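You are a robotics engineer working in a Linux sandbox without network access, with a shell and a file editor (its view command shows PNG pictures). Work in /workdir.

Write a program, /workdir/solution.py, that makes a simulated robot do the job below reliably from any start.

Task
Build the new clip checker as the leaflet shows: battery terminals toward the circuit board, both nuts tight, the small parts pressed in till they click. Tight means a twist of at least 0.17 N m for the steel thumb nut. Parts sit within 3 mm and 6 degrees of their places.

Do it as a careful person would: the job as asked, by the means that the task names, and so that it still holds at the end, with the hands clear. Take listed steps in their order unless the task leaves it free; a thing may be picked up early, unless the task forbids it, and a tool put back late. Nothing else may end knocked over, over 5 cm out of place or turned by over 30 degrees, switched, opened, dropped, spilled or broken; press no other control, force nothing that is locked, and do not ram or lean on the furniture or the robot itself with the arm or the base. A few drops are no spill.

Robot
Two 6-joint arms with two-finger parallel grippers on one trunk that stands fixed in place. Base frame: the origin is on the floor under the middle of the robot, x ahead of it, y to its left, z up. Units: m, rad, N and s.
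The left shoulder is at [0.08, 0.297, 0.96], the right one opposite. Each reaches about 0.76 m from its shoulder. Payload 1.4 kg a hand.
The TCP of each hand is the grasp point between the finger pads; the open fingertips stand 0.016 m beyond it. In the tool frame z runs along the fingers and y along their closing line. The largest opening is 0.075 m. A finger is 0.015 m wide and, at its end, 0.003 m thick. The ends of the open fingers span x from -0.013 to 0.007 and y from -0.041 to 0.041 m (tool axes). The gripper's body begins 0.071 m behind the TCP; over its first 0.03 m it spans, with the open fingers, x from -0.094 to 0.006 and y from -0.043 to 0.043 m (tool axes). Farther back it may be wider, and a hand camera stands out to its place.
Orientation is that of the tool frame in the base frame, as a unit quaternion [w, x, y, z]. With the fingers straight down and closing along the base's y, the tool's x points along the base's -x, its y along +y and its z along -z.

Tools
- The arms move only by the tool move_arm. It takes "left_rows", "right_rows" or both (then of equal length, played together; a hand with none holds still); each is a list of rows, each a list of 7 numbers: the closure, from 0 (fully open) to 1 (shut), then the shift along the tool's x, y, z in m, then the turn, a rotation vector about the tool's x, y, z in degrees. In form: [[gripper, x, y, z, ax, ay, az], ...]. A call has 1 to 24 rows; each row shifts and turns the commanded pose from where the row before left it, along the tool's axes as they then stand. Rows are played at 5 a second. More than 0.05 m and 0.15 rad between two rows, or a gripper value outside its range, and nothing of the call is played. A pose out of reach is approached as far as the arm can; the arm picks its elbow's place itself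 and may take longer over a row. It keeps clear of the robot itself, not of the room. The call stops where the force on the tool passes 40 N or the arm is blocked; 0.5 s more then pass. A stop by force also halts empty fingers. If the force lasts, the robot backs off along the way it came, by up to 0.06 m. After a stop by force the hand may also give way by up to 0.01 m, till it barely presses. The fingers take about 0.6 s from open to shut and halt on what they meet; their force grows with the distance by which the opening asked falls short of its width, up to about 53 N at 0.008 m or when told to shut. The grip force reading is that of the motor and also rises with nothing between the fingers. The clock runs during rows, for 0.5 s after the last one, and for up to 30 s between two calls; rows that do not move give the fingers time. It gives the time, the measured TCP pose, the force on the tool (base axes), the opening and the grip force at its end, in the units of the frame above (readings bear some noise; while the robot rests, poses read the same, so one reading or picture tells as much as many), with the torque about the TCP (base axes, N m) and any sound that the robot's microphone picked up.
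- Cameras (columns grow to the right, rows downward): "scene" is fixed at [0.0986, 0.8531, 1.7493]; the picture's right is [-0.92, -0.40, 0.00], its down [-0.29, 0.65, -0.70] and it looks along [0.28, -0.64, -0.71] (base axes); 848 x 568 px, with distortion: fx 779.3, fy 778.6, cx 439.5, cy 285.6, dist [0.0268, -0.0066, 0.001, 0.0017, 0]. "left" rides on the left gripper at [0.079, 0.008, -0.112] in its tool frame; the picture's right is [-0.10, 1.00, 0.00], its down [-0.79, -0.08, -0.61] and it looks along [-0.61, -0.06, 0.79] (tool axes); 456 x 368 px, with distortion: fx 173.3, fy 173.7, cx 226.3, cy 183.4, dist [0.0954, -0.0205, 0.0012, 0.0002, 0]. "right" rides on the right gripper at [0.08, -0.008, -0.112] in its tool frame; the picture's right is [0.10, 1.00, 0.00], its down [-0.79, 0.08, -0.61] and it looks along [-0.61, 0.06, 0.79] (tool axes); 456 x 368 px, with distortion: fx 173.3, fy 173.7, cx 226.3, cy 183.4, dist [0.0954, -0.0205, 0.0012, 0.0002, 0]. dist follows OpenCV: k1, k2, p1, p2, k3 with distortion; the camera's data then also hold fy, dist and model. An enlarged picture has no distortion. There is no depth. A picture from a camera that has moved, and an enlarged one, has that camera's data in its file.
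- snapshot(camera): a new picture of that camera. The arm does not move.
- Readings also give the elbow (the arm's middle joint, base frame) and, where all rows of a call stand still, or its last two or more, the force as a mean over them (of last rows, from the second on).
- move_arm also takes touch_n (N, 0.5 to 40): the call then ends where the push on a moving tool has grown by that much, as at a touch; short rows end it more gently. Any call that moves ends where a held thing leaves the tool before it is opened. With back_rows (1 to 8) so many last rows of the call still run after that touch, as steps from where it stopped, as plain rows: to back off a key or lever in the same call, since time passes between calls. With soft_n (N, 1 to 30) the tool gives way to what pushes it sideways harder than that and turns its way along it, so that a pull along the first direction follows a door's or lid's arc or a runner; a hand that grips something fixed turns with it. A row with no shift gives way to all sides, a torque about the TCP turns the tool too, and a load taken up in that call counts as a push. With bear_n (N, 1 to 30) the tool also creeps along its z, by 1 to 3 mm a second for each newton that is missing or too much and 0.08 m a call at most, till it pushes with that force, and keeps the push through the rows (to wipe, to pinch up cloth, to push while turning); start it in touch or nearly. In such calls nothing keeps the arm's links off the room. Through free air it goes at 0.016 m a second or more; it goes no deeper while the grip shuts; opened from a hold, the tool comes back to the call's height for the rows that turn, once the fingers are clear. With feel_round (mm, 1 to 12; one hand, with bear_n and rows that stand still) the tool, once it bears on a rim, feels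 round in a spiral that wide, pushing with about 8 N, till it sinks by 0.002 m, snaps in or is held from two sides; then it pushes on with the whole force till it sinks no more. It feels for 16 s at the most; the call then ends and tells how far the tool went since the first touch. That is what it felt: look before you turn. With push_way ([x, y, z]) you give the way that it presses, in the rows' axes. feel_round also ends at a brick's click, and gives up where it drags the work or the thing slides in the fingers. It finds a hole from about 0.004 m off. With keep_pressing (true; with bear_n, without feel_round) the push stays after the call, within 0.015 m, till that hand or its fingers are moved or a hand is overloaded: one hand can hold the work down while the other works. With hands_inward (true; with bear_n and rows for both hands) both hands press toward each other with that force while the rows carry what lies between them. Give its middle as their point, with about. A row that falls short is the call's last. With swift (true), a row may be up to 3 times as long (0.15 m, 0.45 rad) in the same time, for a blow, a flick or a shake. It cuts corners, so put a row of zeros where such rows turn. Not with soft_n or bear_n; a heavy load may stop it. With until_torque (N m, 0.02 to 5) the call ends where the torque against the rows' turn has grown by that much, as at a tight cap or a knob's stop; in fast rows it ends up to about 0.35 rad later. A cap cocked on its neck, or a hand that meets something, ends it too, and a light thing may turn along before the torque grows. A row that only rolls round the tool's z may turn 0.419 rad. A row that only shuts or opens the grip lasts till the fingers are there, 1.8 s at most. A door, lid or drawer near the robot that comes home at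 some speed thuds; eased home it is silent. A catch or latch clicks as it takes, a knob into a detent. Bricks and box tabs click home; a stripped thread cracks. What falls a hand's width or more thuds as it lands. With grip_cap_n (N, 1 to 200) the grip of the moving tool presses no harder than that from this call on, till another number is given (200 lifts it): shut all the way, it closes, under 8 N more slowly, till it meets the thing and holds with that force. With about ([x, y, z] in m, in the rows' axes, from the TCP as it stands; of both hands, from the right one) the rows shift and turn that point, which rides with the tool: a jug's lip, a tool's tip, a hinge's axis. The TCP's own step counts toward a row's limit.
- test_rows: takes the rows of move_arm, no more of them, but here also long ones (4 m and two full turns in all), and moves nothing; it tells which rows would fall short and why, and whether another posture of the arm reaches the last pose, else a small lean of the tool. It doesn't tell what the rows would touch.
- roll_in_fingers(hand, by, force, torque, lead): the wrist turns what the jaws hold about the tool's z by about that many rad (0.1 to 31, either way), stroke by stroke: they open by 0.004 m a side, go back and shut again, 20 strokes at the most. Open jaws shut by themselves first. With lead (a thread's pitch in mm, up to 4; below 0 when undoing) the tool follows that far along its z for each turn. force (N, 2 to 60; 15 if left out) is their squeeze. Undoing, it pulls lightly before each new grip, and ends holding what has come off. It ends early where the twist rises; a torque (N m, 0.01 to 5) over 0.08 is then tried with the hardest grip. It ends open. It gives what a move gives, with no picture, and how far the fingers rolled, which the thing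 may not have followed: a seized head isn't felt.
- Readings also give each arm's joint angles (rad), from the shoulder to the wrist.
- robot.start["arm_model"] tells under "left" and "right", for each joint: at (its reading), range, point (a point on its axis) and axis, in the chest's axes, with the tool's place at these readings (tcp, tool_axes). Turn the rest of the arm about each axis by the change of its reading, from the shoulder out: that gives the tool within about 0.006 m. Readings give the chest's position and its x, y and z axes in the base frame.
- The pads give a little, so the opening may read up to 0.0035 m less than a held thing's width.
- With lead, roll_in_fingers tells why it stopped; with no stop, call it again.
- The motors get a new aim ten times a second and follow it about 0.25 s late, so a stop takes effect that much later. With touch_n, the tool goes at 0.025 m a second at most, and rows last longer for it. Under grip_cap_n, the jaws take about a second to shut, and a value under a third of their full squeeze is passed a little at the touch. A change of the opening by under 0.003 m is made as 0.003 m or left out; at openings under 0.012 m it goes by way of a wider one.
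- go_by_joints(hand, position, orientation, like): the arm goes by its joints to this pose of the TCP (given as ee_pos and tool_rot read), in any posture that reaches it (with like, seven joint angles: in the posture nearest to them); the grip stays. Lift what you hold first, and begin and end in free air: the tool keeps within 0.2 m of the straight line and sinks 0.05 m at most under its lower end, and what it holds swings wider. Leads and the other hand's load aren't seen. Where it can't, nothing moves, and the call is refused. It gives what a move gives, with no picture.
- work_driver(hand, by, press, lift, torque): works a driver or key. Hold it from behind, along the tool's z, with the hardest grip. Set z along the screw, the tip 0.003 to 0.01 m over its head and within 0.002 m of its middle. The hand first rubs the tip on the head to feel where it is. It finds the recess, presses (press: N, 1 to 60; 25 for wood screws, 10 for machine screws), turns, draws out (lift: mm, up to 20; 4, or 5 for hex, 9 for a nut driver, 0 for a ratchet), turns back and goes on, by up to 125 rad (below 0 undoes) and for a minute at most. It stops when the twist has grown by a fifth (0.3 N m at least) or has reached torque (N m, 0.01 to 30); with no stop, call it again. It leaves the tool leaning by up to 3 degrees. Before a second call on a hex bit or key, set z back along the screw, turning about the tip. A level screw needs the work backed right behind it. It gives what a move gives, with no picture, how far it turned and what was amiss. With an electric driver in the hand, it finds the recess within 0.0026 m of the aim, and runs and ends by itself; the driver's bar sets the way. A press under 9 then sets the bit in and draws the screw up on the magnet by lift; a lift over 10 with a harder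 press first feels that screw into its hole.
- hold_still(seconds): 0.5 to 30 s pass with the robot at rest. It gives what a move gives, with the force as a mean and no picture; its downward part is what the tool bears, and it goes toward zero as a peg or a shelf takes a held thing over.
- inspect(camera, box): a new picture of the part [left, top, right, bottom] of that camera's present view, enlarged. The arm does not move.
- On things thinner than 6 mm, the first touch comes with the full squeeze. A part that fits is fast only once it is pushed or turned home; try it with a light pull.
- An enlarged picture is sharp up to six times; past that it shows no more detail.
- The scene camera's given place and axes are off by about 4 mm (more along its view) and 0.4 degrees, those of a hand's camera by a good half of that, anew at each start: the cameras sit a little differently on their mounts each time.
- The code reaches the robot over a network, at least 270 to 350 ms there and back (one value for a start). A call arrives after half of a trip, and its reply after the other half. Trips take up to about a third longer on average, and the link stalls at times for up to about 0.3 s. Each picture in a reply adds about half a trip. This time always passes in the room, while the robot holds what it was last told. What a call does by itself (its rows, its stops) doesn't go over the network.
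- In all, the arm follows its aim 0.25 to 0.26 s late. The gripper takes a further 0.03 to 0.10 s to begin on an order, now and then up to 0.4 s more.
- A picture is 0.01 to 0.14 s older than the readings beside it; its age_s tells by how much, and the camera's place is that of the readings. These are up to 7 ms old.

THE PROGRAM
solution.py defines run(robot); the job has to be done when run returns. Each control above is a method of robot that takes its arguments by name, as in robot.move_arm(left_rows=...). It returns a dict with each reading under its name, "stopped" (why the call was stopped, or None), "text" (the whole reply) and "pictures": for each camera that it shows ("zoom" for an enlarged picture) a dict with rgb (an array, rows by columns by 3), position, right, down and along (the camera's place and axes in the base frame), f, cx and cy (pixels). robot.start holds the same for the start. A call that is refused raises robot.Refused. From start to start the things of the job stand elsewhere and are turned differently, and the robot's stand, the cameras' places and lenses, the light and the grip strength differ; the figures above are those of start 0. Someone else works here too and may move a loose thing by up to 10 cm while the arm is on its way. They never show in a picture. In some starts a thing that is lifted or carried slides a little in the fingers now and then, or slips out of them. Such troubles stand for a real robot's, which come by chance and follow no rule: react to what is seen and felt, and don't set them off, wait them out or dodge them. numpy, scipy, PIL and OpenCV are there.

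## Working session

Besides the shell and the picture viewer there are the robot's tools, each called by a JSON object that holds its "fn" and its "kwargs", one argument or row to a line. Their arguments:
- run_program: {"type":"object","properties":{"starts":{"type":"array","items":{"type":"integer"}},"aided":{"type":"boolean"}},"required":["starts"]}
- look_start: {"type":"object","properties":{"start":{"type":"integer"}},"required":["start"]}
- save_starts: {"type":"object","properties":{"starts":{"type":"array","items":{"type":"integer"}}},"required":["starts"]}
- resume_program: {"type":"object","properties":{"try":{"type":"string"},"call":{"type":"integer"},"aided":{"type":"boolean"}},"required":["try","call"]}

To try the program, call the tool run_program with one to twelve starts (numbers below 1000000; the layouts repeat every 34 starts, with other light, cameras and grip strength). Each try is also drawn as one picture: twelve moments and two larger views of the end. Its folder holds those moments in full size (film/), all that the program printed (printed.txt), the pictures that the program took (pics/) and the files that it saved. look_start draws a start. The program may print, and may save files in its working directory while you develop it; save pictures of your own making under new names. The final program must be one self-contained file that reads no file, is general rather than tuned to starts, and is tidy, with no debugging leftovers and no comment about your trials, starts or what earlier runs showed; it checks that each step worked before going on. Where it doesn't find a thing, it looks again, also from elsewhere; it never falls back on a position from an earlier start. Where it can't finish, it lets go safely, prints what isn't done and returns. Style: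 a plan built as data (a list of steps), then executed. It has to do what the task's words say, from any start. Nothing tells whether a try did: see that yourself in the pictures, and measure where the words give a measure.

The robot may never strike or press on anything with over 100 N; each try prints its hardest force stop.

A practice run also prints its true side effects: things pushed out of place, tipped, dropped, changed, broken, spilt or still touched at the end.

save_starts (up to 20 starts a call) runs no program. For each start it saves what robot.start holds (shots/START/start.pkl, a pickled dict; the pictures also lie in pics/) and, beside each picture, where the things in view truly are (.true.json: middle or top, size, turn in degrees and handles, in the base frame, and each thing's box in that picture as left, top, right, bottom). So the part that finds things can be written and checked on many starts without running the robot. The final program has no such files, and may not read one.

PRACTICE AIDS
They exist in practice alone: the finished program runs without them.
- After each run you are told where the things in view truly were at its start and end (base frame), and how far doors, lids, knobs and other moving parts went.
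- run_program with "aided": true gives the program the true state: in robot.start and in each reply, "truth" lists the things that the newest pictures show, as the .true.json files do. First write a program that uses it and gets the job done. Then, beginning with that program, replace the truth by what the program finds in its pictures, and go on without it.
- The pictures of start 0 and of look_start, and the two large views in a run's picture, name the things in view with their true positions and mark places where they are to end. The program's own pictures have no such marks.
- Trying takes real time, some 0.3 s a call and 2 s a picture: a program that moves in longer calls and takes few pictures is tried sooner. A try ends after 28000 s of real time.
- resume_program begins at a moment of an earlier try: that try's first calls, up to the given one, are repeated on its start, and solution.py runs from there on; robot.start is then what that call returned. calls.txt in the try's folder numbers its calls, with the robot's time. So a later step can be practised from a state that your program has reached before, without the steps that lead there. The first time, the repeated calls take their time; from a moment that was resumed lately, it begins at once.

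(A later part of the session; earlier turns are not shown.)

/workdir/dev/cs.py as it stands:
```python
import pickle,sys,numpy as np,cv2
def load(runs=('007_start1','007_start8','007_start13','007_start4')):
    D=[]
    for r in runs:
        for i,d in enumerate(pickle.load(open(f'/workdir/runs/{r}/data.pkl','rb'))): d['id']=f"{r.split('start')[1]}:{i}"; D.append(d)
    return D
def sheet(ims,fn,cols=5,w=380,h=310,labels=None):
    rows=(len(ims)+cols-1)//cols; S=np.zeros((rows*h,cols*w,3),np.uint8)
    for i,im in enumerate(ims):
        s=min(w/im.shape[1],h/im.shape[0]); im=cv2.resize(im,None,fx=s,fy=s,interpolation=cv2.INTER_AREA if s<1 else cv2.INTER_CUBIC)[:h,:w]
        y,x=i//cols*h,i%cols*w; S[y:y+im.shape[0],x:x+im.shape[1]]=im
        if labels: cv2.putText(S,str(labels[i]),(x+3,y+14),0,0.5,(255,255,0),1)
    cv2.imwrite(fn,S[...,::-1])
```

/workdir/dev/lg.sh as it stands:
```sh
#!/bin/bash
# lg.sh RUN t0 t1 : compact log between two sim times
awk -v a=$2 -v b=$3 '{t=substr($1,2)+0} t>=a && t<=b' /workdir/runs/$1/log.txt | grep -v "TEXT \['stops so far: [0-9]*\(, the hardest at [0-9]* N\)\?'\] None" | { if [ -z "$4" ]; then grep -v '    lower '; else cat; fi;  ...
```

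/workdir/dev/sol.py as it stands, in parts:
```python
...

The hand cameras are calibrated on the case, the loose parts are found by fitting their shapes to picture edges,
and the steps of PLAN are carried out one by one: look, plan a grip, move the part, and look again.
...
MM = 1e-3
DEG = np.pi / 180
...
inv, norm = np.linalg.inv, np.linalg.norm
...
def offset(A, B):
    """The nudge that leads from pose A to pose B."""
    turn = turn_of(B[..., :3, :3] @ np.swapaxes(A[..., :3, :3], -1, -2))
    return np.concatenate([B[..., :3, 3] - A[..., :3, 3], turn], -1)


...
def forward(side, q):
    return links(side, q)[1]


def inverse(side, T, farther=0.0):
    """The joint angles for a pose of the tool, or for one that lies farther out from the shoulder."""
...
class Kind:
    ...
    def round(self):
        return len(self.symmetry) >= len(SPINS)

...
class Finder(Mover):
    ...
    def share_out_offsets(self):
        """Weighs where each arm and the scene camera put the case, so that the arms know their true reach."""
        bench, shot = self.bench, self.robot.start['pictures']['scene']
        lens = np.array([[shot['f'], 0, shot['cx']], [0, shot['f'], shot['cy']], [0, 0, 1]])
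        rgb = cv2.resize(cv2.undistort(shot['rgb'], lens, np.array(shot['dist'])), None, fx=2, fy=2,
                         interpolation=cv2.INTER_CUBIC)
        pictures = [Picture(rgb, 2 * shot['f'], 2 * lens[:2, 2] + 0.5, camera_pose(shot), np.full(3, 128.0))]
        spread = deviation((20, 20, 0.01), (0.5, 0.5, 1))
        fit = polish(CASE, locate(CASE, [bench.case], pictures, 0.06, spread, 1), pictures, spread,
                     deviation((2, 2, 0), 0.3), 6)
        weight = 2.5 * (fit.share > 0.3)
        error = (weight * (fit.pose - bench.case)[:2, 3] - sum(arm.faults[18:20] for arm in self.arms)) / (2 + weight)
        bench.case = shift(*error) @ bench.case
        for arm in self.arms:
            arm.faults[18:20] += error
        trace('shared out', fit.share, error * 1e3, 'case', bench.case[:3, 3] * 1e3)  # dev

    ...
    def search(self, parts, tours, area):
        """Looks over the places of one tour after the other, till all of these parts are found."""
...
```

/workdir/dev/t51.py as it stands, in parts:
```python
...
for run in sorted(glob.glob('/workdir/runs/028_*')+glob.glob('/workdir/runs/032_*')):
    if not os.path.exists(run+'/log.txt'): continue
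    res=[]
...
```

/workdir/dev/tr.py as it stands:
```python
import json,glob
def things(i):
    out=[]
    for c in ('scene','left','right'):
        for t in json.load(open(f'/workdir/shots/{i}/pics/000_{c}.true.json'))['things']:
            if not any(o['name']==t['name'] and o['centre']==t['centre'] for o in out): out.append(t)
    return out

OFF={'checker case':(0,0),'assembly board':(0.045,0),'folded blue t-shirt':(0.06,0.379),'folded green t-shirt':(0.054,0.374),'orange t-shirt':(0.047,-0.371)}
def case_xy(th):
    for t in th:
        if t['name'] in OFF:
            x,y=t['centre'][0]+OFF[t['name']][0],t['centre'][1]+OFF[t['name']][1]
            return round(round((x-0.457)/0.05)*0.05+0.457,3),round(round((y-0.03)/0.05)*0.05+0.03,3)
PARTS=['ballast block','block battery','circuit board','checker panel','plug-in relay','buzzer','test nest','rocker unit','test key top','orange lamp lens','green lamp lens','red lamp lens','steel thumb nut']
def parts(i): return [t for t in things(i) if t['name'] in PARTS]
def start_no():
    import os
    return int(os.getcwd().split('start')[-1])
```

```bash
cd /workdir; W=190 dev/lg.sh 032_start19 1100 1262 all | head -60;  W=190 dev/lg.sh 032_start17 660 752 all | head -40
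```

```text
[1114s] lower [-1.92 2.3 6.45] lag -3.0564 F [ 0.7 -0.5 -1.8]
[1115s] lower [-1.94 2.39 3.26] lag -4.4099 F [-0.1 0.4 -2.3]
[1116s] lower [-0.27 0.23 3.1 ] lag -3.2089 F [-0.2 0. -0.3]
[1118s] lower [-0.83 0.14 1.61] lag -3.1775 F [-1.5 1.1 -1.5]
[1118s] lower [-0.13 -0.1 1.57] lag -1.7586 F [ 2.3 -1.2 0.6]
[1120s] lower [1.32 0.85 1.51] lag -0.3304 F [ 1.2 -1.2 0.9]
[1121s] lower [-0.19 -0.33 1.22] lag 0.8567 F [-0.1 -0.3 1.5]
[1122s] lower [-0.27 -0.45 1.24] lag 2.3475 F [-1.8 1.5 1.5]
[1123s] lower [-0.33 -1.13 1.47] lag 3.81 F [-2.2 2.5 2.2]
[1124s] lower [-0.54 -1.42 1.57] lag 5.3937 F [-0.3 1.5 2.5]
[1125s] lower [ 0.55 -0.27 1.56] lag 6.8199 F [ 1.9 -2.7 3.1]
[1126s] lower [ 0.72 -0.38 1.86] lag 8.5798 F [ 4.4 -6.2 2.6]
[1135s] TROUBLE the left arm was stopped: it gave way
[1144s] lead ballast 0.58 [382.54 -71.29 758.21]
[1156s] fit66 ballast [123, 124] share 0.66 len 374 at [383.3 -72.4 755.3] tilt 0.7 lead ballast ways [173.6] rivals {}
[1156s] missing []
[1156s] ROUTE ballast left cost 6.7481 [2.58 0.44 3.73 0. ] direct True lean 9.9999 o46 tip [-2.78 0. -1.51]
[1164s] fit67 sight ballast [125] share 0.69 len 341 at [383.4 -71.5 757.3] tilt 0.3 moved [ 0.76 0.43 -0.41 -0.26 0.2 0.04]
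[1176s] at grip: miss [ 1.1 0.98 -0.82 -0.04 0.26 0.27] F [-6.5 6.6 1.4]
[1179s] shut: opening 29.6 of 30.0 moved [ 0.83 0.66 -1.12 -0.2 0.25 0.08] grip force 40.9
[1182s] fit68 held ballast [126] share 0.60 len 299 at [379.9 -67.9 781.7] tilt 1.3 moved [ 0.1 -0.06 1.1 0.06 -0.02 0.06] o296
[1182s] give True [540.63 68.02 762.67] tilt 4.0 lean 10.77 o46 q [ 0.47 1.27 0.61 1.18 1.42 -1.1 ]
[1192s] fit69 held ballast [127] share 0.47 len 293 at [536.7 68. 789.9] tilt 2.7 moved [ 0.03 0.02 0.16 0.14 -0.15 -0.08] o296
[1192s] fit70 case [128] share 0.50 len 1792 at [523.1 29.5 753.4] tilt 0.7 moved [ 7.68 -3.42 3.68 -0.41 -0.56 -0.06]
[1196s] fit71 held ballast [129] share 0.46 len 300 at [546.9 63.3 771.4] tilt 4.7 moved [ 0.01 0.13 -0.05 -0.63 0.1 -0.08] o296
[1196s] fit72 case [130] share 0.53 len 1724 at [523.3 29.1 750.8] tilt 0.3 moved [ 7.95 -3.77 1.15 -0.21 -0.16 -0.02]
[1206s] lower [-10.73 5.81 1.51] lag 43.5336 F [ 1.6 -0.5 10.3]
[1207s] lower [-7.88 4.31 2.9 ] lag 51.7026 F [ 1.9 -1.9 13.4]
[1207s] lowered 2.8959 miss [-7.88 4.31 2.9 ]
[1210s] fit73 held ballast [131] share 0.48 len 249 at [543.1 66.8 767.3] tilt 3.1 moved [-0.34 -0.06 0.28 0.33 -1.09 -0.09] o296
[1210s] fit74 case [132] share 0.52 len 1575 at [523.3 28.9 750.5] tilt 0.3 moved [ 7.95 -3.93 0.8 -0.28 0.02 -0.07]
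[1219s] lower [-7.21 3.66 6.14] lag 66.5892 F [ 0.9 -1.8 16.6]
[1219s] lowered 6.1427 miss [-6.21 3.96 6.14]
[1222s] fit75 held ballast [133] share 0.48 len 273 at [542.4 66.4 767.3] tilt 2.8 moved [-0.64 -0.11 0.39 1.08 -1.23 0.09] o296
[1222s] fit76 case [134] share 0.51 len 1590 at [524.3 29.1 750.5] tilt 0.2 moved [ 8.88 -3.73 0.76 -0.16 0.06 0.11]
[1231s] lower [-10.84 3.88 1.52] lag 47.8573 F [ 0.2 -1.6 11.6]
[1231s] lowered 1.5213 miss [-11.54 4.68 1.52]
[1237s] fit77 case [135] share 0.45 len 2131 at [524.1 28. 753.8] tilt 0.6 moved [ 8.68 -4.83 4.05 -0.49 -0.33 -0.02]
[1254s] fit78 case [136] share 0.42 len 1937 at [514.2 31.7 751.5] tilt 0.4 moved [-1.22 -1.16 1.81 -0.35 -0.24 -0.34]
[1254s] fit79 measure ballast [135, 136] share 0.24 len 298 at [538.4 66.8 759. ] tilt 4.0 off [ 1.16 -2.84 -2.69 -0.34 -3.95 -0.09]
[1254s] fit80 stray ballast [135, 136] share 0.49 len 340 at [531.9 73. 765.1] tilt 1.4 colour True
[1254s] ROUTE ballast left cost 5.3841 [1.43 0.5 3.45 0. ] direct True lean 21.3067 o46 tip [3.16 0. 0.09]
[662s] lower [-0.08 0.37 7.03] lag -3.8445 F [ 2.8 -2.8 -1.6]
[664s] lower [0.39 0.49 6.92] lag -2.4316 F [-2.1 1.8 -0.5]
[665s] lower [ 0.84 -0.13 6.96] lag -0.8094 F [ 2.4 -1.4 0. ]
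[666s] lower [ 0.91 -0.27 7.14] lag 0.7062 F [ 0.9 -0.8 -0.6]
[667s] lower [-0.45 -0.49 5.31] lag 0.1432 F [ 1.8 -0.3 0.4]
[668s] lower [ 0.01 -0.33 5.08] lag 1.4118 F [-5.6 2.7 0.1]
[669s] lower [ 0.2 -1.43 3.96] lag 1.6799 F [-0.1 0.9 1.8]
[670s] lower [1.25 0.29 3.45] lag 2.524 F [ 0.1 -0.2 0. ]
[671s] lower [-0.24 -0.3 2.58] lag 3.0484 F [ 1. -0.5 0.4]
[672s] lower [-0.38 0.53 1.96] lag 3.8954 F [ 0.1 -1.1 2.6]
[674s] lower [-1.27 -1.06 1.89] lag 5.3186 F [0.5 0.1 3.9]
[675s] lower [-0.32 0.18 1.57] lag 6.5049 F [-3.4 2.1 1.4]
[676s] lower [-0.44 0.28 1.34] lag 7.7632 F [-2.7 1.7 2.9]
[676s] lowered 1.3425 miss [ 0.36 -0.62 1.34]
[682s] fit42 case [96] share 0.52 len 1614 at [502.4 27.3 748.9] tilt 0.5 moved [-0.72 -0.43 -0.85 -0.13 -0.49 -0.34]
[692s] fit43 case [97] share 0.50 len 1854 at [502.4 27. 749.2] tilt 0.4 moved [-0.7 -0.68 -0.5 -0.41 0.17 -0.18]
[692s] fit44 measure battery [96, 97] share 0.58 len 340 at [476.9 62. 761.6] tilt 1.1 off [-0.15 -0.46 -0.65 -0.73 0.79 0.26]
[692s] STEP 1 ballast cpu 96.0081 real 979.255
[692s] ROUTE ballast left cost 9.4946 [6.11 0.44 2.95 0. ] direct True lean 23.51 o46 tip [-2.78 0. -1.51]
[702s] fit45 sight ballast [98] share 0.70 len 341 at [299.5 -56.9 759. ] tilt 23.7 moved [-0.24 -6.26 2.48 -1.06 1.61 0.16]
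[719s] at grip: miss [ 1.41 1.06 0.3 0.19 -0.03 0.1 ] F [0.4 0.4 0.7]
[721s] shut: opening 29.6 of 30.0 moved [0.28 1.3 0.06 0.31 0.02 0.02] grip force 50.0
[724s] fit46 held ballast [99] share 0.59 len 299 at [284.6 -46.2 797.4] tilt 21.8 moved [-1.81 -0.11 0.64 0.96 -0.45 0.42] o296
[724s] give True [528.81 62.52 762.67] tilt 4.0 lean 10.7506 o46 q [ 0.51 1.05 1.03 0.83 1.45 -1.05]
[734s] fit47 held ballast [100] share 0.57 len 300 at [525. 61.7 805.4] tilt 2.6 moved [-0.07 -0.07 -0.1 0.59 -0.38 -0.07] o296
[734s] fit48 case [101] share 0.49 len 2220 at [503.1 29.2 749.2] tilt 0.3 moved [-0.07 1.54 -0.52 -0.27 0.08 -0.07]
[740s] fit49 held ballast [102] share 0.64 len 251 at [524.6 66.6 775.7] tilt 3.0 moved [-0.08 0.1 0.2 -0.36 -0.07 0.05] o296
[740s] fit50 case [103] share 0.57 len 1584 at [503.4 29.4 749.1] tilt 0.2 moved [ 0.21 1.7 -0.62 -0.2 -0.02 -0.08]
[749s] lower [ 0.76 -0.5 6.45] lag 9.9144 F [-1.3 -0.5 -2. ]
[749s] lowered 6.449 miss [ 0.76 -0.5 6.45]
[752s] fit51 held ballast [104] share 0.63 len 259 at [525.8 65.1 779. ] tilt 3.0 moved [ 0.09 -0.02 -0.09 0.02 0.12 -0.07] o296
[752s] fit52 case [105] share 0.55 len 1673 at [502.6 29.1 748.8] tilt 0.2 moved [-0.59 1.46 -0.88 -0.1 0.15 -0.15]
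```

```bash
cd /workdir/dev; cat > t52.py <<'EOF'
from sv import *
for run in sys.argv[1:]:
    prev={}
    n=1
    while os.path.exists(f'/workdir/runs/{run}/seen/{n}.pkl'):
        d=pickle.load(open(f'/workdir/runs/{run}/seen/{n}.pkl','rb')); side=1 if d['arm']=='left' else -1
        o=offset(forward(side,d['ordered']),forward(side,d['joints']))
        p=prev.get(side,np.zeros(6))
        if norm((o-p)[:3])>9*MM and norm(o[:3])>10*MM: print(run,n,d['arm'],'off',(o[:3]*1e3).round(0),(o[3:]/DEG).round(1),'was',(p[:3]*1e3).round(0),'q',d['joints'].round(2),'dq',((d['ordered']-d['joints'])*1e3).round(0))
        prev[side]=o; n+=1
EOF
python3 t52.py 032_start17 032_start19 032_start6 032_start8 032_start12 032_start13| cut -c1-200 | awk 'NR<=60'
```

```text
032_start17 98 left off [ 1. -0. 14.] [-0.1  0.2 -0.1] was [ 2. -0.  2.] q [ 1.21  0.51  1.92  0.33  1.83 -0.8 ] dq [  4.  32.  19. -51.   6.   4.]
032_start17 140 left off [-0.  0. 10.] [ 0. -0.  0.] was [-6.  0.  1.] q [ 0.41  1.    0.88  1.03  1.16 -1.12] dq [ -0.   7.  27. -34.  -0.  -0.]
032_start17 143 right off [ -3.   0. -11.] [-0.6  1.3  0.1] was [ 1.  1. -0.] q [0.43 0.94 1.15 0.68 1.7  0.42] dq [ -3. -29.  15. -11.   0.  -0.]
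032_start17 197 left off [ 1. -3. 18.] [-0.3 -0.4 -0.5] was [1. 0. 9.] q [0.52 1.02 0.87 1.11 1.38 1.83] dq [ -3.   5.  62. -59.   2.   5.]
032_start17 228 left off [ 3. -1. 18.] [-0.1 -0.7 -0.6] was [2. 2. 7.] q [ 0.47  0.87  1.21  0.53  0.95 -0.93] dq [  0.  15.  44. -56.   1.  14.]
032_start17 253 left off [ 3. -2. 18.] [ 0.2 -0.8 -0.6] was [1. 3. 7.] q [ 0.47  0.88  1.2   0.53  0.95 -0.92] dq [ -3.  13.  48. -58.  -5.  14.]
032_start17 346 right off [ -2.  -1. -11.] [-0.3  0.9 -0. ] was [-3.  3. -2.] q [ 0.64  0.94  1.02  1.06  1.69 -1.95] dq [  0. -17. -10.  12.   5.  -0.]
032_start17 380 left off [ -3.   2. -15.] [ 0.8  1.8 -0.2] was [ 1. -2. -4.] q [ 0.68  0.95  0.95  1.24  1.39 -1.92] dq [  1. -34.   5.  -5.   8.   5.]
032_start17 383 left off [ -4.   2. -15.] [ 1.1  1.7 -0.1] was [-0. -0. -4.] q [0.64 0.94 0.97 1.15 1.81 1.52] dq [ -0. -32.   2.  -4.   2.   2.]
032_start17 386 left off [ -5.   3. -19.] [ 1.1  1.9 -0. ] was [1. 0. 2.] q [ 0.68  0.97  0.93  1.1   1.39 -1.05] dq [ -0. -28. -21.  11.   5.  -0.]
032_start17 404 left off [ -3.   2. -14.] [0.8 1.5 0.1] was [-1.  0. -2.] q [ 0.64  0.98  0.91  1.01  1.53 -0.04] dq [  1. -28.  -2.   1.   4.  -1.]
032_start17 407 right off [ -4.  -3. -17.] [-1.5  1.9  0.1] was [-4. -1.  3.] q [ 0.68  0.97  0.93  1.07  1.32 -1.06] dq [ -0. -35.   2. -10.   0.   1.]
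032_start17 410 left off [ -3.   3. -17.] [1.4 1.6 0.1] was [0. 1. 0.] q [0.62 0.96 0.96 1.03 1.68 0.8 ] dq [  1. -33.  -5.   1.  -3.  -1.]
032_start17 428 right off [ -5.  -2. -17.] [-1.4  2.  -0. ] was [-3.  2.  1.] q [0.68 0.98 0.91 1.07 1.79 1.01] dq [ -1. -36.   5. -11.   3.  -2.]
032_start17 431 right off [ -5.  -1. -15.] [-0.5  2.2 -0.1] was [ 0. -2. -2.] q [ 0.73  0.99  0.89  1.25  1.46 -1.88] dq [  2. -28.  -2.  -4.  19.  -0.]
032_start17 434 right off [ -3.  -3. -15.] [-1.4  1.8 -0.1] was [0. 0. 1.] q [ 0.66  0.93  1.    0.91  1.5  -0.19] dq [  1. -34.   7. -12.   0.  -0.]
032_start17 452 right off [ -4.  -4. -16.] [-1.6  1.4  0. ] was [ 1. -0. -1.] q [0.61 1.01 0.87 1.26 1.64 1.83] dq [ -1. -24. -15.   3.  -9.  -0.]
032_start19 77 right off [ -6.   1. -10.] [-0.3  1.1 -0. ] was [-0.  2.  2.] q [ 0.14  1.17  0.8   0.7   1.17 -0.38] dq [ -4.  -1. -31.  13.  -4.  -3.]
032_start19 89 right off [-12.  -5. -23.] [-1.5  2.7 -0.3] was [-2. -1.  4.] q [ 0.4   1.13  0.97  0.36  1.33 -0.02] dq [ -3. -11. -44.   2. -10.  -3.]
032_start19 90 right off [-8. -3. -5.] [-0.9  1.8  0.7] was [-12.  -5. -23.] q [ 0.85  0.34  2.39 -0.23  2.18  0.68] dq [ -4.   4. -11. -27.  16.  -2.]
032_start19 93 left off [ -5.   4. -10.] [1.4 1.2 0. ] was [-0. -0.  2.] q [0.87 0.94 1.19 0.87 1.8  0.81] dq [ -2. -21.  -1. -11.  -0.  -2.]
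032_start19 97 left off [ -4.   4. -11.] [ 1.4  1.2 -0. ] was [-1.  0. -2.] q [0.87 0.92 1.22 0.86 1.81 0.84] dq [ -1. -22.  -4.  -6.   0.  -0.]
032_start19 101 left off [ -5.   3. -11.] [ 1.2  1.  -0.1] was [-0. -1.  1.] q [0.87 0.93 1.19 0.88 1.81 0.84] dq [ -3. -19.  -8.  -0.   1.  -0.]
032_start19 105 left off [ -5.   4. -10.] [1.3 1.1 0.2] was [-1. -1. -2.] q [0.88 0.92 1.22 0.87 1.81 0.84] dq [ -3. -20.  -3.  -9.   0.  -6.]
032_start19 109 left off [ -5.   4. -10.] [1.6 1.4 0.2] was [-1.  0. -1.] q [0.88 0.92 1.21 0.88 1.81 0.84] dq [ -2. -25.   6. -18.  -0.  -5.]
032_start19 113 left off [ -5.   4. -10.] [1.5 1.3 0.2] was [-1. -1.  0.] q [0.88 0.92 1.2  0.88 1.81 0.84] dq [ -4. -24.   4. -16.  -0.  -7.]
032_start19 117 left off [ -4.   5. -12.] [ 1.5  1.2 -0.1] was [-1. -0. -1.] q [0.88 0.92 1.21 0.87 1.81 0.84] dq [ -1. -25.  -0.  -8.   0.   2.]
032_start19 126 left off [ -4.   3. -12.] [ 1.2  1.  -0.1] was [-1. -1.  1.] q [0.82 1.06 0.95 1.1  1.66 0.81] dq [ -2. -21.  -8.   2.  -2.  -1.]
032_start19 138 left off [ -6.  -1. -11.] [ 0.1  1.3 -0.2] was [-1. -1.  2.] q [ 0.4   1.18  0.68  1.21  1.19 -1.15] dq [ -3. -10. -26.  13.   7.  -1.]
032_start19 142 left off [ -3.   4. -11.] [1.2 1.3 0.1] was [-0. -1.  3.] q [0.82 1.07 0.94 1.11 1.66 0.81] dq [  2. -28.   5.  -9.   2.  -1.]
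032_start19 289 left off [ -4.   3. -10.] [ 0.8  1.6 -0. ] was [ 1. -3.  3.] q [0.59 1.1  0.71 1.14 1.75 0.55] dq [  2. -20.   1. -12.   4.   1.]
032_start6 75 left off [ -1.   3. -11.] [0.6 0.7 0.1] was [4. 1. 3.] q [ 0.77  1.18  0.73  0.83  1.42 -0.27] dq [  3. -16.  -8.   8.   1.  -0.]
032_start6 83 left off [ -8.   2. -24.] [1.  2.7 0.3] was [ 2. -1. -1.] q [ 0.17  1.32  0.67  0.52  1.06 -0.24] dq [ -1. -38.   5. -17. -11.  -0.]
032_start6 87 left off [ -1.   1. -11.] [ 0.1  1.  -0. ] was [ 2. -0. -0.] q [0.19 0.8  1.45 0.95 1.59 0.21] dq [  1. -30.   1.  12.   2.   1.]
032_start6 137 left off [ -4.   1. -11.] [0.1 1.4 0.2] was [-1. -2. -0.] q [ 0.08  1.16  0.75  0.95  1.5  -0.21] dq [  1. -18.  -7.   1.   0.  -2.]
032_start8 238 right off [-5. -2. -9.] [-0.8  0.2  0.3] was [-4.  0.  4.] q [1.18 0.93 1.3  0.26 1.88 0.4 ] dq [ -7.  -8. -18.  12.  -2.   1.]
032_start12 87 right off [ -9.  -3. -20.] [-1.3  2.7 -0. ] was [0. 1. 2.] q [0.4  1.15 0.9  0.46 1.44 0.09] dq [ -2. -28.  -2. -23.  -3.  -1.]
032_start12 95 right off [ -5.  -5. -13.] [-1.   2.1 -0.1] was [ 1. -2.  2.] q [ 0.52  0.93  1.17  0.74  1.36 -0.97] dq [  5. -29.   9. -22.   4.   3.]
032_start12 126 left off [ -5.   2. -11.] [ 0.6  1.6 -0. ] was [-1.  1.  1.] q [0.39 0.98 1.18 0.46 1.97 0.56] dq [  0. -16.  -4.  -8.   1.   1.]
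032_start13 74 left off [-6. 22. 16.] [ -2.5   6.1 -56. ] was [ 1.  1. -3.] q [ 1.15  0.79  1.32  1.05  1.42 -0.18] dq [ -23.  -22.   94. -157.  152.  953.]
032_start13 210 right off [ -3.  -5. -16.] [-1.5  1.4 -0. ] was [ 2. -1.  1.] q [ 0.87  0.91  1.04  1.07  1.45 -0.55] dq [  2. -25. -17.   7.   2.   1.]
```

```bash
cd /workdir; W=180 dev/lg.sh 032_start19 520 1135 | grep "ROUTE\|give\|sight\|STEP" | head -40;  W=190 dev/lg.sh 032_start13 478 600 all | head -20; cat dev/src/h_grips.py
```

```text
[522s] give False [384. -72. 758.2] tilt 0.0 lean 45.4677 o42 q [ 0.72 0.42 2.49 -0.54 1.85 0.31]
[557s] fit22 sight battery [79] share 0.61 len 259 at [386.4 -70.1 757.2] tilt 0.3 moved [ 0.62 -0.6 -1.02 -0.32 0.05 0. ]
[557s] ROUTE battery left cost 1.0905 [-0. 0.39 0.7 0. ] direct True lean 0.0 o42 tip [1.5 0. 1. ]
[574s] fit23 sight battery [80] share 0.62 len 367 at [385.1 -72.8 757.1] tilt 179.4 moved [-1.26 -2.7 -1.06 -0.31 -0.56 0.44]
[592s] give True [489.2 66.73 762.2 ] tilt 0.0 lean 0.6257 o34 q [0.41 1.02 1.14 1.06 1.55 1.97]
[645s] STEP 1 ballast cpu 104.0497 real 829.6627
[645s] ROUTE ballast right cost 16.5644 [2.17 0.95 inf 0. ] direct False lean 43.7178 o46 tip [0.9 0. 3.03]
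[670s] fit32 sight ballast [88] share 0.58 len 264 at [631.2 -9.9 753.7] tilt 15.3 moved [-4.18 0.11 -1.36 -0.06 0.02 -0.16]
[688s] give False [384.84 -72. 760.19] tilt 6.0 lean 49.7217 o46 q [ 0.84 0.47 2.4 -0.41 2.2 0.68]
[724s] fit35 sight ballast [91] share 0.58 len 278 at [386.6 -69.2 757.8] tilt 0.2 moved [-0.42 -0.12 0.14 0.14 0.1 -0.99]
[724s] ROUTE ballast left cost 4.1522 [0.3 0.43 3.42 0. ] direct True lean 20.0 o46 tip [ 0.34 0. -0.94]
[738s] fit36 sight ballast [92] share 0.70 len 304 at [388. -72.3 757.8] tilt 0.2 moved [ 1.36 -3.04 0.15 -0.16 0.07 -0.21]
[756s] give False [384. -72. 757.7] tilt 0.0 lean 20.0157 o46 q [0.88 0.97 1.24 0.76 1.81 0.83]
[788s] fit39 sight ballast [95] share 0.70 len 304 at [382.6 -70.3 758.3] tilt 0.3 moved [ 0.05 0.2 0.62 -0.27 0.07 0.05]
[788s] ROUTE ballast left cost 4.1522 [0.3 0.43 3.42 0. ] direct True lean 20.0 o46 tip [ 0.34 0. -0.94]
[792s] fit40 sight ballast [96] share 0.70 len 303 at [381.9 -70.8 757.7] tilt 0.3 moved [-0.64 -0.53 0.03 -0.26 0.02 -0.07]
[807s] give False [384. -72. 757.7] tilt 0.0 lean 19.9357 o46 q [0.88 0.97 1.24 0.76 1.81 0.83]
[838s] fit43 sight ballast [99] share 0.70 len 309 at [384.5 -73.1 757.4] tilt 0.1 moved [ 0.06 1.55 -0.25 -0.07 0.12 0.14]
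[838s] ROUTE ballast left cost 4.1522 [0.3 0.43 3.42 0. ] direct True lean 20.0 o46 tip [ 0.34 0. -0.94]
[842s] fit44 sight ballast [100] share 0.70 len 311 at [384.3 -73.2 757.5] tilt 0.2 moved [-0.2 -0.06 -0.2 -0.08 0.18 -0.06]
[861s] give False [384. -72. 757.7] tilt 0.0 lean 19.8113 o46 q [0.88 0.97 1.24 0.77 1.81 0.84]
[892s] fit47 sight ballast [103] share 0.70 len 303 at [381.6 -71.6 757.9] tilt 0.3 moved [-0.33 -0.13 0.19 -0.3 0.05 0.11]
[892s] ROUTE ballast left cost 4.1522 [0.3 0.43 3.42 0. ] direct True lean 20.0 o46 tip [ 0.34 0. -0.94]
[896s] fit48 sight ballast [104] share 0.70 len 303 at [381.9 -71.3 757.9] tilt 0.3 moved [ 0.27 0.3 0.23 -0.3 -0.01 0. ]
[917s] give False [384. -72. 757.7] tilt 0.0 lean 20.0764 o46 q [0.88 0.96 1.25 0.76 1.81 0.84]
[949s] fit51 sight ballast [107] share 0.71 len 304 at [381.6 -72.4 758.1] tilt 0.3 moved [-0.3 -0.39 0.41 -0.27 -0.01 -0.02]
[949s] ROUTE ballast left cost 4.1522 [0.3 0.43 3.42 0. ] direct True lean 20.0 o46 tip [ 0.34 0. -0.94]
[953s] fit52 sight ballast [108] share 0.71 len 304 at [381.7 -72. 758.1] tilt 0.3 moved [ 0.09 0.4 0.44 -0.31 0.06 0.07]
[967s] give False [384. -72. 757.7] tilt 0.0 lean 19.7895 o46 q [0.88 0.97 1.24 0.77 1.81 0.84]
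[998s] fit55 sight ballast [111] share 0.70 len 304 at [381. -72.3 757.6] tilt 0.1 moved [-1.21 0.16 -0.14 -0.11 0.09 -0.18]
[998s] ROUTE ballast left cost 4.1522 [0.3 0.43 3.42 0. ] direct True lean 20.0 o46 tip [ 0.34 0. -0.94]
[1001s] fit56 sight ballast [112] share 0.70 len 303 at [381.7 -72.8 757.9] tilt 0.2 moved [ 0.71 -0.48 0.2 -0.22 0.04 0.13]
[1021s] give False [384. -72. 757.7] tilt 0.0 lean 20.0214 o46 q [0.88 0.97 1.24 0.77 1.82 0.83]
[1052s] fit59 sight ballast [115] share 0.71 len 303 at [381.4 -71.6 758. ] tilt 0.2 moved [ 0.58 -0.27 0.32 -0.24 0.03 -0.03]
[1052s] ROUTE ballast left cost 4.1522 [0.3 0.43 3.42 0. ] direct True lean 20.0 o46 tip [ 0.34 0. -0.94]
[1056s] fit60 sight ballast [116] share 0.70 len 303 at [381.7 -71.5 757.5] tilt 0.2 moved [ 0.29 0.16 -0.18 -0.25 0.04 0.03]
[1071s] give True [541.19 68.03 761.7 ] tilt 0.0 lean 19.8848 o38 q [ 0.41 1.25 0.66 1.14 1.23 -1.14]
[478s] fit17 battery [72, 73] share 0.68 len 390 at [225.1 -72.3 758.1] tilt 2.0 lead battery ways [188.85] rivals {}
[478s] missing []
[478s] missing []
[478s] STEP 0 battery cpu 82.0476 real 543.1281
[478s] ROUTE battery left cost 1.6003 [0. 0.9 0.7 0. ] direct True lean 0.0026 o42 tip [1.5 0. 3. ]
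[490s] fit18 sight battery [74] share 0.69 len 329 at [226.3 -72.8 761.2] tilt 0.8 moved [ 2.53 -0.1 3.04 -0.59 0.47 0.58]
[514s] at grip: miss [ -6.26 -13.42 6.49 -4.12 2.17 -2.36] F [-5.8 3.1 8. ]
[520s] TROUBLE the fingers do not get round the battery
[557s] lead battery 0.66 [229.57 -71.54 758.24]
[565s] fit19 battery [79, 80] share 0.77 len 383 at [226.4 -67.8 756.7] tilt 1.5 lead battery ways [217.32] rivals {}
[565s] missing []
[565s] ROUTE battery left cost 4.5941 [2.99 0.9 0.7 0. ] direct True lean 0.0024 o42 tip [1.5 0. 3. ]
[585s] fit20 sight battery [81] share 0.60 len 321 at [228.8 -73.6 760. ] tilt 1.6 moved [ 3.73 -6.54 1.79 -0.72 1.47 -0.57]
[594s] at grip: miss [-0.38 0.19 -0.29 0.15 -0.06 -0.21] F [-0.7 2.3 0.1]
[597s] shut: opening 25.2 of 26.0 moved [-0.48 -0.57 -0.84 -0.04 -0.04 -0.22] grip force 27.6
[600s] fit21 held battery [82] share 0.68 len 299 at [229.3 -73.3 792.3] tilt 1.6 moved [ 0.3 -0.26 -1.2 0.45 -0.68 0.08] o252
[600s] give True [381.42 122.37 762.2 ] tilt 0.0 lean 0.8198 o34 q [ 0.66 0.64 1.79 0.64 1.58 -0.95]
# ---------------------------------------------------------------- Choosing grips

LEANS = np.add.outer([0, 90, 180, 270], [0, 10, 20, 28, 35, 40, 45, 50, 55, 62, 70, 80]).ravel() * DEG
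REGRIP, HOVER, STROKE_STEP, NUT_WIDTH = 6.0, 35 * MM, 8, 24.4 * MM


@lru_cache(None)
def grips(kind):
    """The ways to take a kind of part: the tool's poses in the part's frame, the widths, and how poor each hold is."""
    found = []
    for axis in range(kind.round, 2 if kind.floor else 3):
        size, middle, e = np.array(kind.grip, float), np.array(kind.grip_at, float), np.roll(np.eye(3), -axis, 0)
        if kind.round and axis == 1:
            size[0] = 4
        elif kind.round:
            size, middle = np.array([4, 4, (kind.shape.high - kind.shape.low)[2] / MM]), np.zeros(3)
        half = e[1:] @ size / 2
        face = middle + (grid(*[np.linspace(-1, 1, 25)[1::2]] * 2) * half) @ e[1:]
        turns = [np.c_[np.cross(y, z), y, z] for y in (e[0], -e[0])
                 for z in np.cos(LEANS)[:, None] * e[1] + np.sin(LEANS)[:, None] * e[2]]
        asides = np.arange(-4, 6, 1.5) if kind.round else [-3, 0, 3, 6] + [-10, 13] * int(half.max() > 13)
        for R in np.swapaxes(kind.distinct(np.swapaxes(turns, 1, 2)), 1, 2):
            for aside, depth in grid(asides, np.arange(-5, 8, 2)):
                tip = middle + R @ (aside, 0, depth)
                x, _, z = ((face - tip) @ R).T
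                touch = ((z < -1) & (z > -34) & (x < 5.5) & (x > 0.84 * z - 4.5)).reshape(12, 12)
                touch = (touch & touch.all(1, keepdims=True) if kind.round else touch).ravel()
                area = 4 * half.prod() * touch.mean()
                if area > 10 and (not kind.floor or tip[2] - 6.5 * abs(R[2, 0]) > kind.floor):
                    lever = norm((face[touch].mean(0) - middle) * (1, 1, 0.3))
                    found.append((pose(R, tip * MM - R[:, 2] * FINGERTIP), size[axis] * MM, 40 / area + (lever / 8) ** 2))
    return [np.array(column) for column in zip(*found)]


def way_out(tools):
    """The direction in which the open fingers leave a part: as steeply up as their closing line allows."""
    return unit(UP - tools[..., :3, 1] * tools[..., 2:3, 1])


def effort(arm, relief, tools, width, least=1.5 * MM):
    """The cost of gripping or letting go in each of the tool's poses (infinite if it cannot be), and the opening.

    least is the gap to be kept under the fingers.
    """
    cost, opening = np.full(len(tools), np.inf), np.full(len(tools), np.nan)
    tips = grid([-5.5 * MM, 6.5 * MM], [-width / 2, width / 2], [FINGERTIP])
    use = np.nonzero(relief.gap(relief.exact, tools, tips) > max(least, 0))[0]
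    for z in (0, HOVER):
        use = use[arm.leeway(shift(z=z) @ tools[use]) > 0.05]
    elbow = inverse(arm.side, shift(z=HOVER) @ tools[use])[:, 2]
    for chunk in np.array_split(np.arange(len(use)), len(use) // 1000 + 1):
        T = tools[use[chunk]]
        ends, rest = relief.room(arm, T, width, relief.exact)
        strain = (np.maximum(1 - elbow[chunk], 0) / 0.3) ** 2 + 5 * (1 + T[:, 2, 2]) + (T[:, 2, 1] / 0.25) ** 2
        strain += np.maximum(10 * MM - rest, 0) / (5 * MM) + np.where((ends > least) & (rest > 3 * MM), 0, np.inf)
        tip, eye = (T @ (0, 0, 0.008, 1))[:, :3], (T @ arm.eye)[:, :3, 3] + HOVER * UP
        sight = tip + np.linspace(0.1, 0.7, 25)[:, None, None] * (eye - tip)
        strain += 1.5 * (sight[..., 2] < relief.height(relief.exact, sight)).any(0)
        body = move(T, grid([-94, -44, 6], [-66, 66], [-62, -80, -98]) * MM)
        shelf = np.maximum(body[..., 0] - SHELF_FRONT, body[..., 2] - SHELF_TOP).min(1)
        strain += np.where(shelf > 0, np.maximum(20 * MM - shelf, 0) / (6 * MM), np.inf)
        left = np.isfinite(strain)
        for spare, layer, fine in ((16, relief.wide, 0), (16, relief.near, 0.7), (8, relief.near, 1.5), (6, relief.exact, 4)):
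            clear = np.nonzero(left)[0]
            clear = clear[relief.gap(layer, T[clear], hand_points(round(width / MM) + spare)[0]) > least]
            cost[use[chunk][clear]], opening[use[chunk][clear]] = strain[clear] + fine, width + spare * MM
            left[clear] = False
    return cost, opening


def slant_fine(tools):
    """The cost of fitting a part with the fingers aslant, which gives less room and less control."""
    return 2 * (np.arccos(np.clip(-tools[..., 2, 2], -1, 1)) / (30 * DEG)) ** 2


def longest_stroke(arms, relief, T):
    """The arm, and its tool's poses in a nut's frame, that turn the nut at T furthest clockwise in one grip."""
    turns, options = pose(rot(2, -np.arange(0, 360, STROKE_STEP) * DEG)), []
    for arm, lean in itertools.product(arms, range(-10, 56, 5)):
        R = leaning(0, lean)
        tip = np.array([0.145 * lean - 2.3, 0, 6 * abs(R[2, 0]) - 3]) * MM
        seats = turns @ pose(R, tip - R @ (0.5 * MM, 0, FINGERTIP))
        costs = effort(arm, relief, T @ seats, NUT_WIDTH + 4 * MM)[0]
        for first, count in itertools.product(range(len(turns)), range(4, 21)):
            stroke = np.arange(first, first + count) % len(turns)
            options.append(((count - 1) / (1 + 0.06 * costs[stroke].max()), arm, seats[stroke]))
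    worth, arm, seats = max(options, key=lambda option: option[0])
    if worth == 0:
        raise Hopeless('no arm can turn the nut')
    return arm, seats


def wrist_lever(arm, tools, point):
    """The lever by which a push straight down at a point of the tool bends the wrist."""
    return norm(point_rates(arm.side, arm.rough_joints(tools), point)[..., 3:, 2], axis=-1)


def pushing_pose(arms, relief, top, width, failed):
    """The arm, its tool's pose and the point of it that push best on a top, with the fingertips so far apart."""
    axes = leaning(*grid(np.arange(0, 360, 10), np.arange(-10, 51, 5)).T)
    points = np.c_[np.interp(axes[:, 2, 0], (-0.1, 0.1), (6.5, -5.5)), [(0, 16)] * len(axes)] * MM
    tools, costs = pose(axes, top - (axes @ points[..., None])[..., 0]), []
    for arm in arms:
        cost = effort(arm, relief, tools, width)[0] + (wrist_lever(arm, tools, FINGERTIP * UP) / 0.03) ** 2
        costs.append(cost + sum(3 * np.exp(6 * (np.sum(axes * T[:3, :3], (1, 2)) - 3)) for by, T in failed if by is arm))
    a, k = np.unravel_index(np.argmin(costs), np.shape(costs))
    if np.isinf(costs[a][k]):
        raise Hopeless('no arm can press there')
    return arms[a], tools[k], points[k]


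@dataclass
class Grip:
    """An arm, its tool's pose in the part's frame before and after the fingers shut, and their gap in both states.

    origin is the tool's pose where it takes the part.
    """
    arm: Arm
    approach: np.ndarray
    seat: np.ndarray
    opening: float
    width: float
    origin: np.ndarray


class Route:
    """How a part gets to its goal, where it may be tilted by one of the tilts: directly, or by way of the mat.

    toll is what going there directly costs on top.
    """

    def __init__(self, arms, bench, part, goal, tilts, toll):
        self.toll = toll
        self.arms, self.part, self.kind, self.relief = arms, part, part.kind, bench.relief(part)
        self.seats, self.widths, self.flaws = grips(self.kind)
        self.alike = pose(self.kind.symmetry)
        self.goals, self.fines = self.tilted(goal @ self.alike, tilts)
        fines = self.fines[:, None] + slant_fine(self.goals[:, None, :3, :3] @ self.seats[:, :3, :3])
        self.finish = (self.efforts(self.goals, 0.25)[0] + fines[:, None]).min(0) + self.flaws

    def tilted(self, poses, tilts):
        """The poses, also tilted a little about their lowest points, and a fine for each."""
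        turns = [(np.eye(3), 0)] + [(rot(axis, sign * tilt * DEG), tilt / 3) for tilt in tilts
                                    for axis, sign in grid([0, 1], [1, -1])]
        turns, fines = (np.array(column) for column in zip(*turns))
        R = poses[:, None, :3, :3] @ turns
        before, after = (-(M[..., 2, :] @ self.kind.shape.points.T).min(-1, keepdims=True) for M in (R[:, :1], R))
        lever = (R @ poses[:, None, 2, :3, None])[..., 0] * before
        places = poses[:, None, :3, 3] + lever * (1, 1, 0) + (after - before) * UP
        return pose(R, places).reshape(-1, 4, 4), np.tile(fines, len(poses))

    def efforts(self, poses, skew, least=1.5 * MM):
        """Costs and openings by pose, arm and grip; the closing line may slope by the sine skew."""
        costs, openings = np.full((2, len(poses), len(self.arms), len(self.seats)), np.inf, np.float32)
        slope, fall = (poses[:, 2, :3] @ self.seats[:, :3, axis].T for axis in (1, 2))
        for width in np.unique(self.widths):
            p, g = np.nonzero((fall < -0.55) & (abs(slope) < skew) & (self.widths == width))
            for a, arm in enumerate(self.arms):
                costs[p, a, g], openings[p, a, g] = effort(arm, self.relief, poses[p] @ self.seats[g], width, least)
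        return costs, openings

    @cached_property
    def stages(self):
        """Poses on the mat to put the part down in, the cost of going on from each, and of going there by each grip."""
        kind, relief, poses = self.kind, self.relief, []
        turns = kind.orientations(20)
        upright = [(R @ self.alike[:, :3, :3])[..., 2, 2].max(-1) for R in (turns[:, None], self.part.pose[:3, :3])]
        turns = turns[upright[0] > min(upright[1], 0.9) - 0.8]
        room = cv2.distanceTransform((abs(relief.exact - MAT) < 0.1 * MM).astype(np.uint8), cv2.DIST_L2, 3)
        cells = grid(*[np.arange(0, count, 8) for count in relief.CELLS])
        cells = cells[np.argsort(-room[tuple(cells.T)])[:np.sum(room[tuple(cells.T)] > 22)]]
        for R in turns:
            free = shift(*(relief.CORNER + cells * MM).T) @ kind.resting(R, (0, 0), MAT)
            free = free[relief.gap(relief.wide, free, kind.shape.bulk) > -1 * MM]
            for _ in range(7):
                poses += list(free[:1])
                free = free[norm((free - free[:1])[:, :2, 3], axis=1) > 0.07]
        poses = np.array(poses).reshape(-1, 4, 4)
        takes, gives = np.zeros((2, len(poses), *self.finish.shape), np.float32)
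        for k, T in enumerate(poses):
            alike, fines = self.tilted(T @ self.alike, (10,) * int(T[2, 2] > 0.9))
            costs = self.efforts(alike, 0.1)[0]
            takes[k], gives[k] = costs[fines == 0].min(0), (costs + fines[:, None, None]).min(0)
        onward = self.finish
        for _ in range(4):
            values = (takes + onward).min((1, 2)) + REGRIP
            staged = (gives + values[:, None, None]).min(0, initial=np.inf) + self.flaws
            onward = np.minimum(self.finish, staged)
        return poses, values, staged

    def take(self, least=1.5 * MM):
        """The best grip for the part as it lies. It may have to swivel into the fingers, or they to brush past things."""
        T = self.part.pose
        if self.kind.round:
            T = T @ pose(rot(2, np.arctan2(T[2, 1], T[2, 0])))
        swivels = np.repeat([0, -15, 15], len(self.alike))
        poses = nudge(T, np.outer(swivels * DEG, np.r_[0, 0, 0, UP])) @ np.resize(self.alike, (len(swivels), 4, 4))
        costs, openings = self.efforts(poses, 0.55, least)
        costs += abs(swivels)[:, None, None] / 4
        for arm, tool in self.part.failed:
            likeness = np.einsum('pij,gjk,ik->pg', poses[:, :3, :3], self.seats[:, :3, :3], tool[:3, :3], optimize=True)
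            costs[:, self.arms.index(arm)] += 3 * np.exp(6 * (likeness - 3))
        direct = self.finish + self.toll
        onward = direct if (costs + direct).min() < 2 * REGRIP else np.minimum(direct, self.stages[2])
        p, a, g = np.unravel_index(np.argmin(costs + onward), costs.shape)
        self.cost = (costs + onward)[p, a, g]  # dev
        self.parts = np.array([costs[p, a, g], self.flaws[g], self.finish[a, g] - self.flaws[g], swivels[p]])  # dev
        if np.isinf((costs + onward)[p, a, g]):
            if least > -4 * MM:
                return self.take(least - 1.5 * MM)
            raise Trouble(f'there is no way to bring the {self.part.name} to its place')
        self.direct = direct[a, g] <= onward[a, g]
        self.part.pose = T @ self.alike[p % len(self.alike)]
        tool = poses[p] @ self.seats[g]
        return Grip(self.arms[a], inv(self.part.pose) @ tool, self.seats[g], float(openings[p, a, g]), self.widths[g], tool)

    def give(self, grip):
        """Where to put the part that is truly held so: its pose, whether that is the goal, and the opening."""
        def best(poses, fines):
            tools = poses @ grip.seat
            use = np.nonzero((tools[:, 2, 2] < -0.5) & (abs(tools[:, 2, 1]) < 0.3))[0]
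            costs, openings = effort(grip.arm, self.relief, tools[use], grip.width)
            k = np.argmin(np.r_[costs + fines[use], np.inf])
            return (costs[k] + fines[use[k]], poses[use[k]], openings[k]) if len(use) else (np.inf, None, None)

        cost, T, opening = best(self.goals, self.fines + slant_fine(self.goals @ grip.seat))
        if np.isfinite(cost) and (self.direct or cost + self.toll < REGRIP):
            return T, True, opening
        stages, values, _ = self.stages
        poses, fines = self.tilted((stages[:, None] @ self.alike).reshape(-1, 4, 4), (6, 12))
        cost, T, opening = best(poses, fines + np.repeat(np.minimum(values, 100), len(poses) // max(len(stages), 1)))
        if np.isinf(cost):
            raise Trouble(f'there is no room to put the {self.part.name} down')
        return T, False, opening
```

```bash
cd /workdir/dev; cat > t53.py <<'EOF'
from sv import *
import re
import matplotlib; matplotlib.use('Agg'); import matplotlib.pyplot as plt
EOF
python3 t53.py 2>&1 | tail -1; cat > t53.py <<'EOF'
from sv import *
import re
for run in sys.argv[1:]:
    R=f'/workdir/runs/{run}'; rows={'left':[],'right':[]}
    for l in open(R+'/log.txt'):
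        if 'calibrated' in l or 'shared out' in l: print(run,re.sub(' +',' ',l.split('worst')[0])[:330])
        m=re.search(r'fit\d+ case pics \[(\d+)\] share (\S+) len (\d+) .*moved \[([^\]]*)\]',l)
        if not m or int(m[3])<700: continue
        d=pickle.load(open(f'{R}/seen/{m[1]}.pkl','rb')); side=1 if d['arm']=='left' else -1
        mv=np.array(m[4].split(),float); h=-side*d['joints'][0]
        rows[d['arm']].append((d['joints'][2],mv[0]*np.cos(h)+mv[1]*np.sin(h),mv[2],inverse(side,d['tool'])[2]))
    for a,r in rows.items():
        r=np.array(r); s=''
        for lo,hi in ((0,.45),(.45,.55),(.55,.65),(.65,.75),(.75,.9),(.9,1.2),(1.2,3)):
            k=(r[:,0]>lo)&(r[:,0]<=hi)
            if k.any(): s+=f' q3<{hi}: n{k.sum()} rad {r[k,1].mean():.1f}±{r[k,1].std():.1f} (true q3 {r[k,3].mean():.2f}) |'
        print('  ',a,s)
EOF
python3 t53.py 032_start19 032_start6 032_start17 032_start12
```

```text
ModuleNotFoundError: No module named 'matplotlib'
032_start19 [79s c29] calibrated left 11 rms [0.45 0.43 0.51 2.17 2.91 2.04] faults [ 1.1 -10.58 5.68 -60.87 25.97 11.2 0. 15.74 -22.05 91.69 3.47 0. -2.16 0.03 -0.7 1.26 -0.66 0.15 -0. -0. 2.2 -0.33 -0.12 1.19 0.93 -0.57 -0.19] case [524.61 31.59 749.7 ] 
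032_start19 [147s c54] calibrated right 11 rms [0.49 0.28 0.96 3.12 2.75 2.47] faults [-10.25 2.88 4.84 0.06 -29.62 -46.57 -0. 4.03 -7.71 69.64 52.28 0. -1.92 0.25 0.1 0.24 0.76 -0.07 17.77 -0.02 1.06 -0.31 0.21 -0.13 1.32 -7.56 -1.01] case [524.61 31.59 749.7 ] 
032_start19 [147s c54] shared out 0.6043 [-9.22 1.29] case [515.39 32.88 749.7 ]

   left  q3<0.45: n6 rad 9.8±1.5 (true q3 0.62) | q3<0.55: n1 rad 6.6±0.0 (true q3 0.67) | q3<0.65: n7 rad 4.6±0.9 (true q3 0.74) | q3<0.75: n10 rad 3.4±1.0 (true q3 0.83) | q3<0.9: n11 rad 1.5±1.1 (true q3 0.90) | q3<1.2: n14 rad 0.5±1.2 (true q3 1.13) | q3<3: n1 rad 2.4±0.0 (true q3 1.28) |
   right  q3<0.9: n4 rad -0.5±0.2 (true q3 0.76) | q3<1.2: n9 rad -0.4±0.8 (true q3 0.95) | q3<3: n4 rad -1.0±0.2 (true q3 1.32) |
032_start6 [71s c30] calibrated left 11 rms [0.39 0.48 0.5 2.95 3.18 1.42] faults [ 1.62 -3.95 6.02 -43.38 -9.37 -9.28 0. 11.61 -11.34 141.55 50.71 -0. -1.72 -0.29 -0.6 -0.11 0.42 0.33 -0. -0. 4.4 -0.83 -0.44 2.17 0.51 0.11 0.31] case [565.69 75.37 749.7 ] 
032_start6 [138s c55] calibrated right 11 rms [0.4 0.63 0.78 2.73 3.22 1.87] faults [-17.39 -7.58 10.21 25.55 2.5 7.71 -0. 21.57 -9.36 48.2 90.2 0. -2.28 -1.39 -0.15 0.99 -0.25 0.14 9.19 0.98 1.38 -0.89 0.83 1.19 -1.5 2.36 -0.07] case [565.69 75.37 749.7 ] 
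032_start6 [138s c55] shared out 0.4975 [-9.2 -2.54] case [556.49 72.83 749.7 ]

   left  q3<0.55: n2 rad 2.2±0.4 (true q3 0.65) | q3<0.65: n9 rad 1.3±0.6 (true q3 0.73) | q3<0.75: n16 rad 1.2±0.7 (true q3 0.80) | q3<0.9: n17 rad 1.0±1.0 (true q3 0.91) | q3<1.2: n20 rad 0.7±0.7 (true q3 1.06) | q3<3: n1 rad 0.3±0.0 (true q3 1.33) |
   right  q3<0.75: n2 rad 1.4±0.0 (true q3 0.76) | q3<0.9: n3 rad -0.1±0.6 (true q3 0.83) | q3<1.2: n1 rad 2.1±0.0 (true q3 0.97) |
032_start17 [74s c29] calibrated left 11 rms [0.54 0.75 0.93 2.7 2.54 2.88] faults [ 2.13 0.3 -8.96 81.35 17.27 -9.34 -0. 19.24 -17.61 152.01 -49.6 -0. -1.17 -0.91 -0.55 -0.21 1.34 -0.19 -0. -0. -1.19 -0.01 -0.38 3.07 3.24 2.33 0.29] case [491.97 26.39 749.7 ] 
032_start17 [149s c54] calibrated right 11 rms [0.56 0.58 0.69 2.5 3.32 1.82] faults [ -9.32 1.69 -3.85 59.52 11.72 -18.89 0. 13.53 -23.11 125.93 7.35 -0. -2.46 -0.09 -0.77 -0.13 1.53 -0.03 -7.48 0.14 -2.14 -0.31 0.75 1.12 -1.19 1.74 -0.59] case [491.97 26.39 749.7 ] 
032_start17 [149s c54] shared out 0.5774 [11.18 1.29] case [503.15 27.68 749.7 ]

   left  q3<0.75: n1 rad -0.4±0.0 (true q3 0.56) | q3<0.9: n23 rad -0.5±1.1 (true q3 0.72) | q3<1.2: n44 rad -0.2±0.9 (true q3 0.89) | q3<3: n22 rad -0.4±1.0 (true q3 1.23) |
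   right  q3<0.75: n2 rad 0.0±0.4 (true q3 0.66) | q3<0.9: n11 rad -0.2±1.0 (true q3 0.82) | q3<1.2: n36 rad -0.4±0.7 (true q3 0.94) | q3<3: n4 rad -0.9±0.6 (true q3 1.22) |
032_start12 [70s c28] calibrated left 11 rms [0.46 0.66 0.78 2.19 3.5 2.46] faults [ 0.6 -0.32 6.63 -43.43 21.31 -10.36 -0. 10.84 -5.95 17.05 43.35 -0. -1.41 -0.75 0.47 -0.26 0.74 -0.9 -0. -0. 3.45 -1.1 -0.36 0.79 1.33 6.24 0.31] case [517.86 -68.89 749.7 ] 
032_start12 [150s c55] calibrated right 11 rms [0.46 0.42 0.8 1.7 3.21 1.54] faults [-20.84 4.49 2.33 7.39 -20.42 -85.82 -0. -0.37 2.01 93.59 6.28 -0. -1.61 0.51 -0.3 -0.1 0.17 -0.51 10.94 6.73 1.88 -0.66 1. 1.18 -0.08 0.47 -2.03] case [517.86 -68.89 749.7 ] 
032_start12 [150s c55] shared out 0.4221 [-6.14 0.43] case [511.72 -68.46 749.7 ]

   left  q3<3: n1 rad 0.5±0.0 (true q3 1.35) |
   right  q3<0.9: n2 rad 1.1±0.2 (true q3 0.77) | q3<1.2: n22 rad 0.0±0.7 (true q3 0.98) | q3<3: n4 rad 0.1±0.8 (true q3 1.37) |
```

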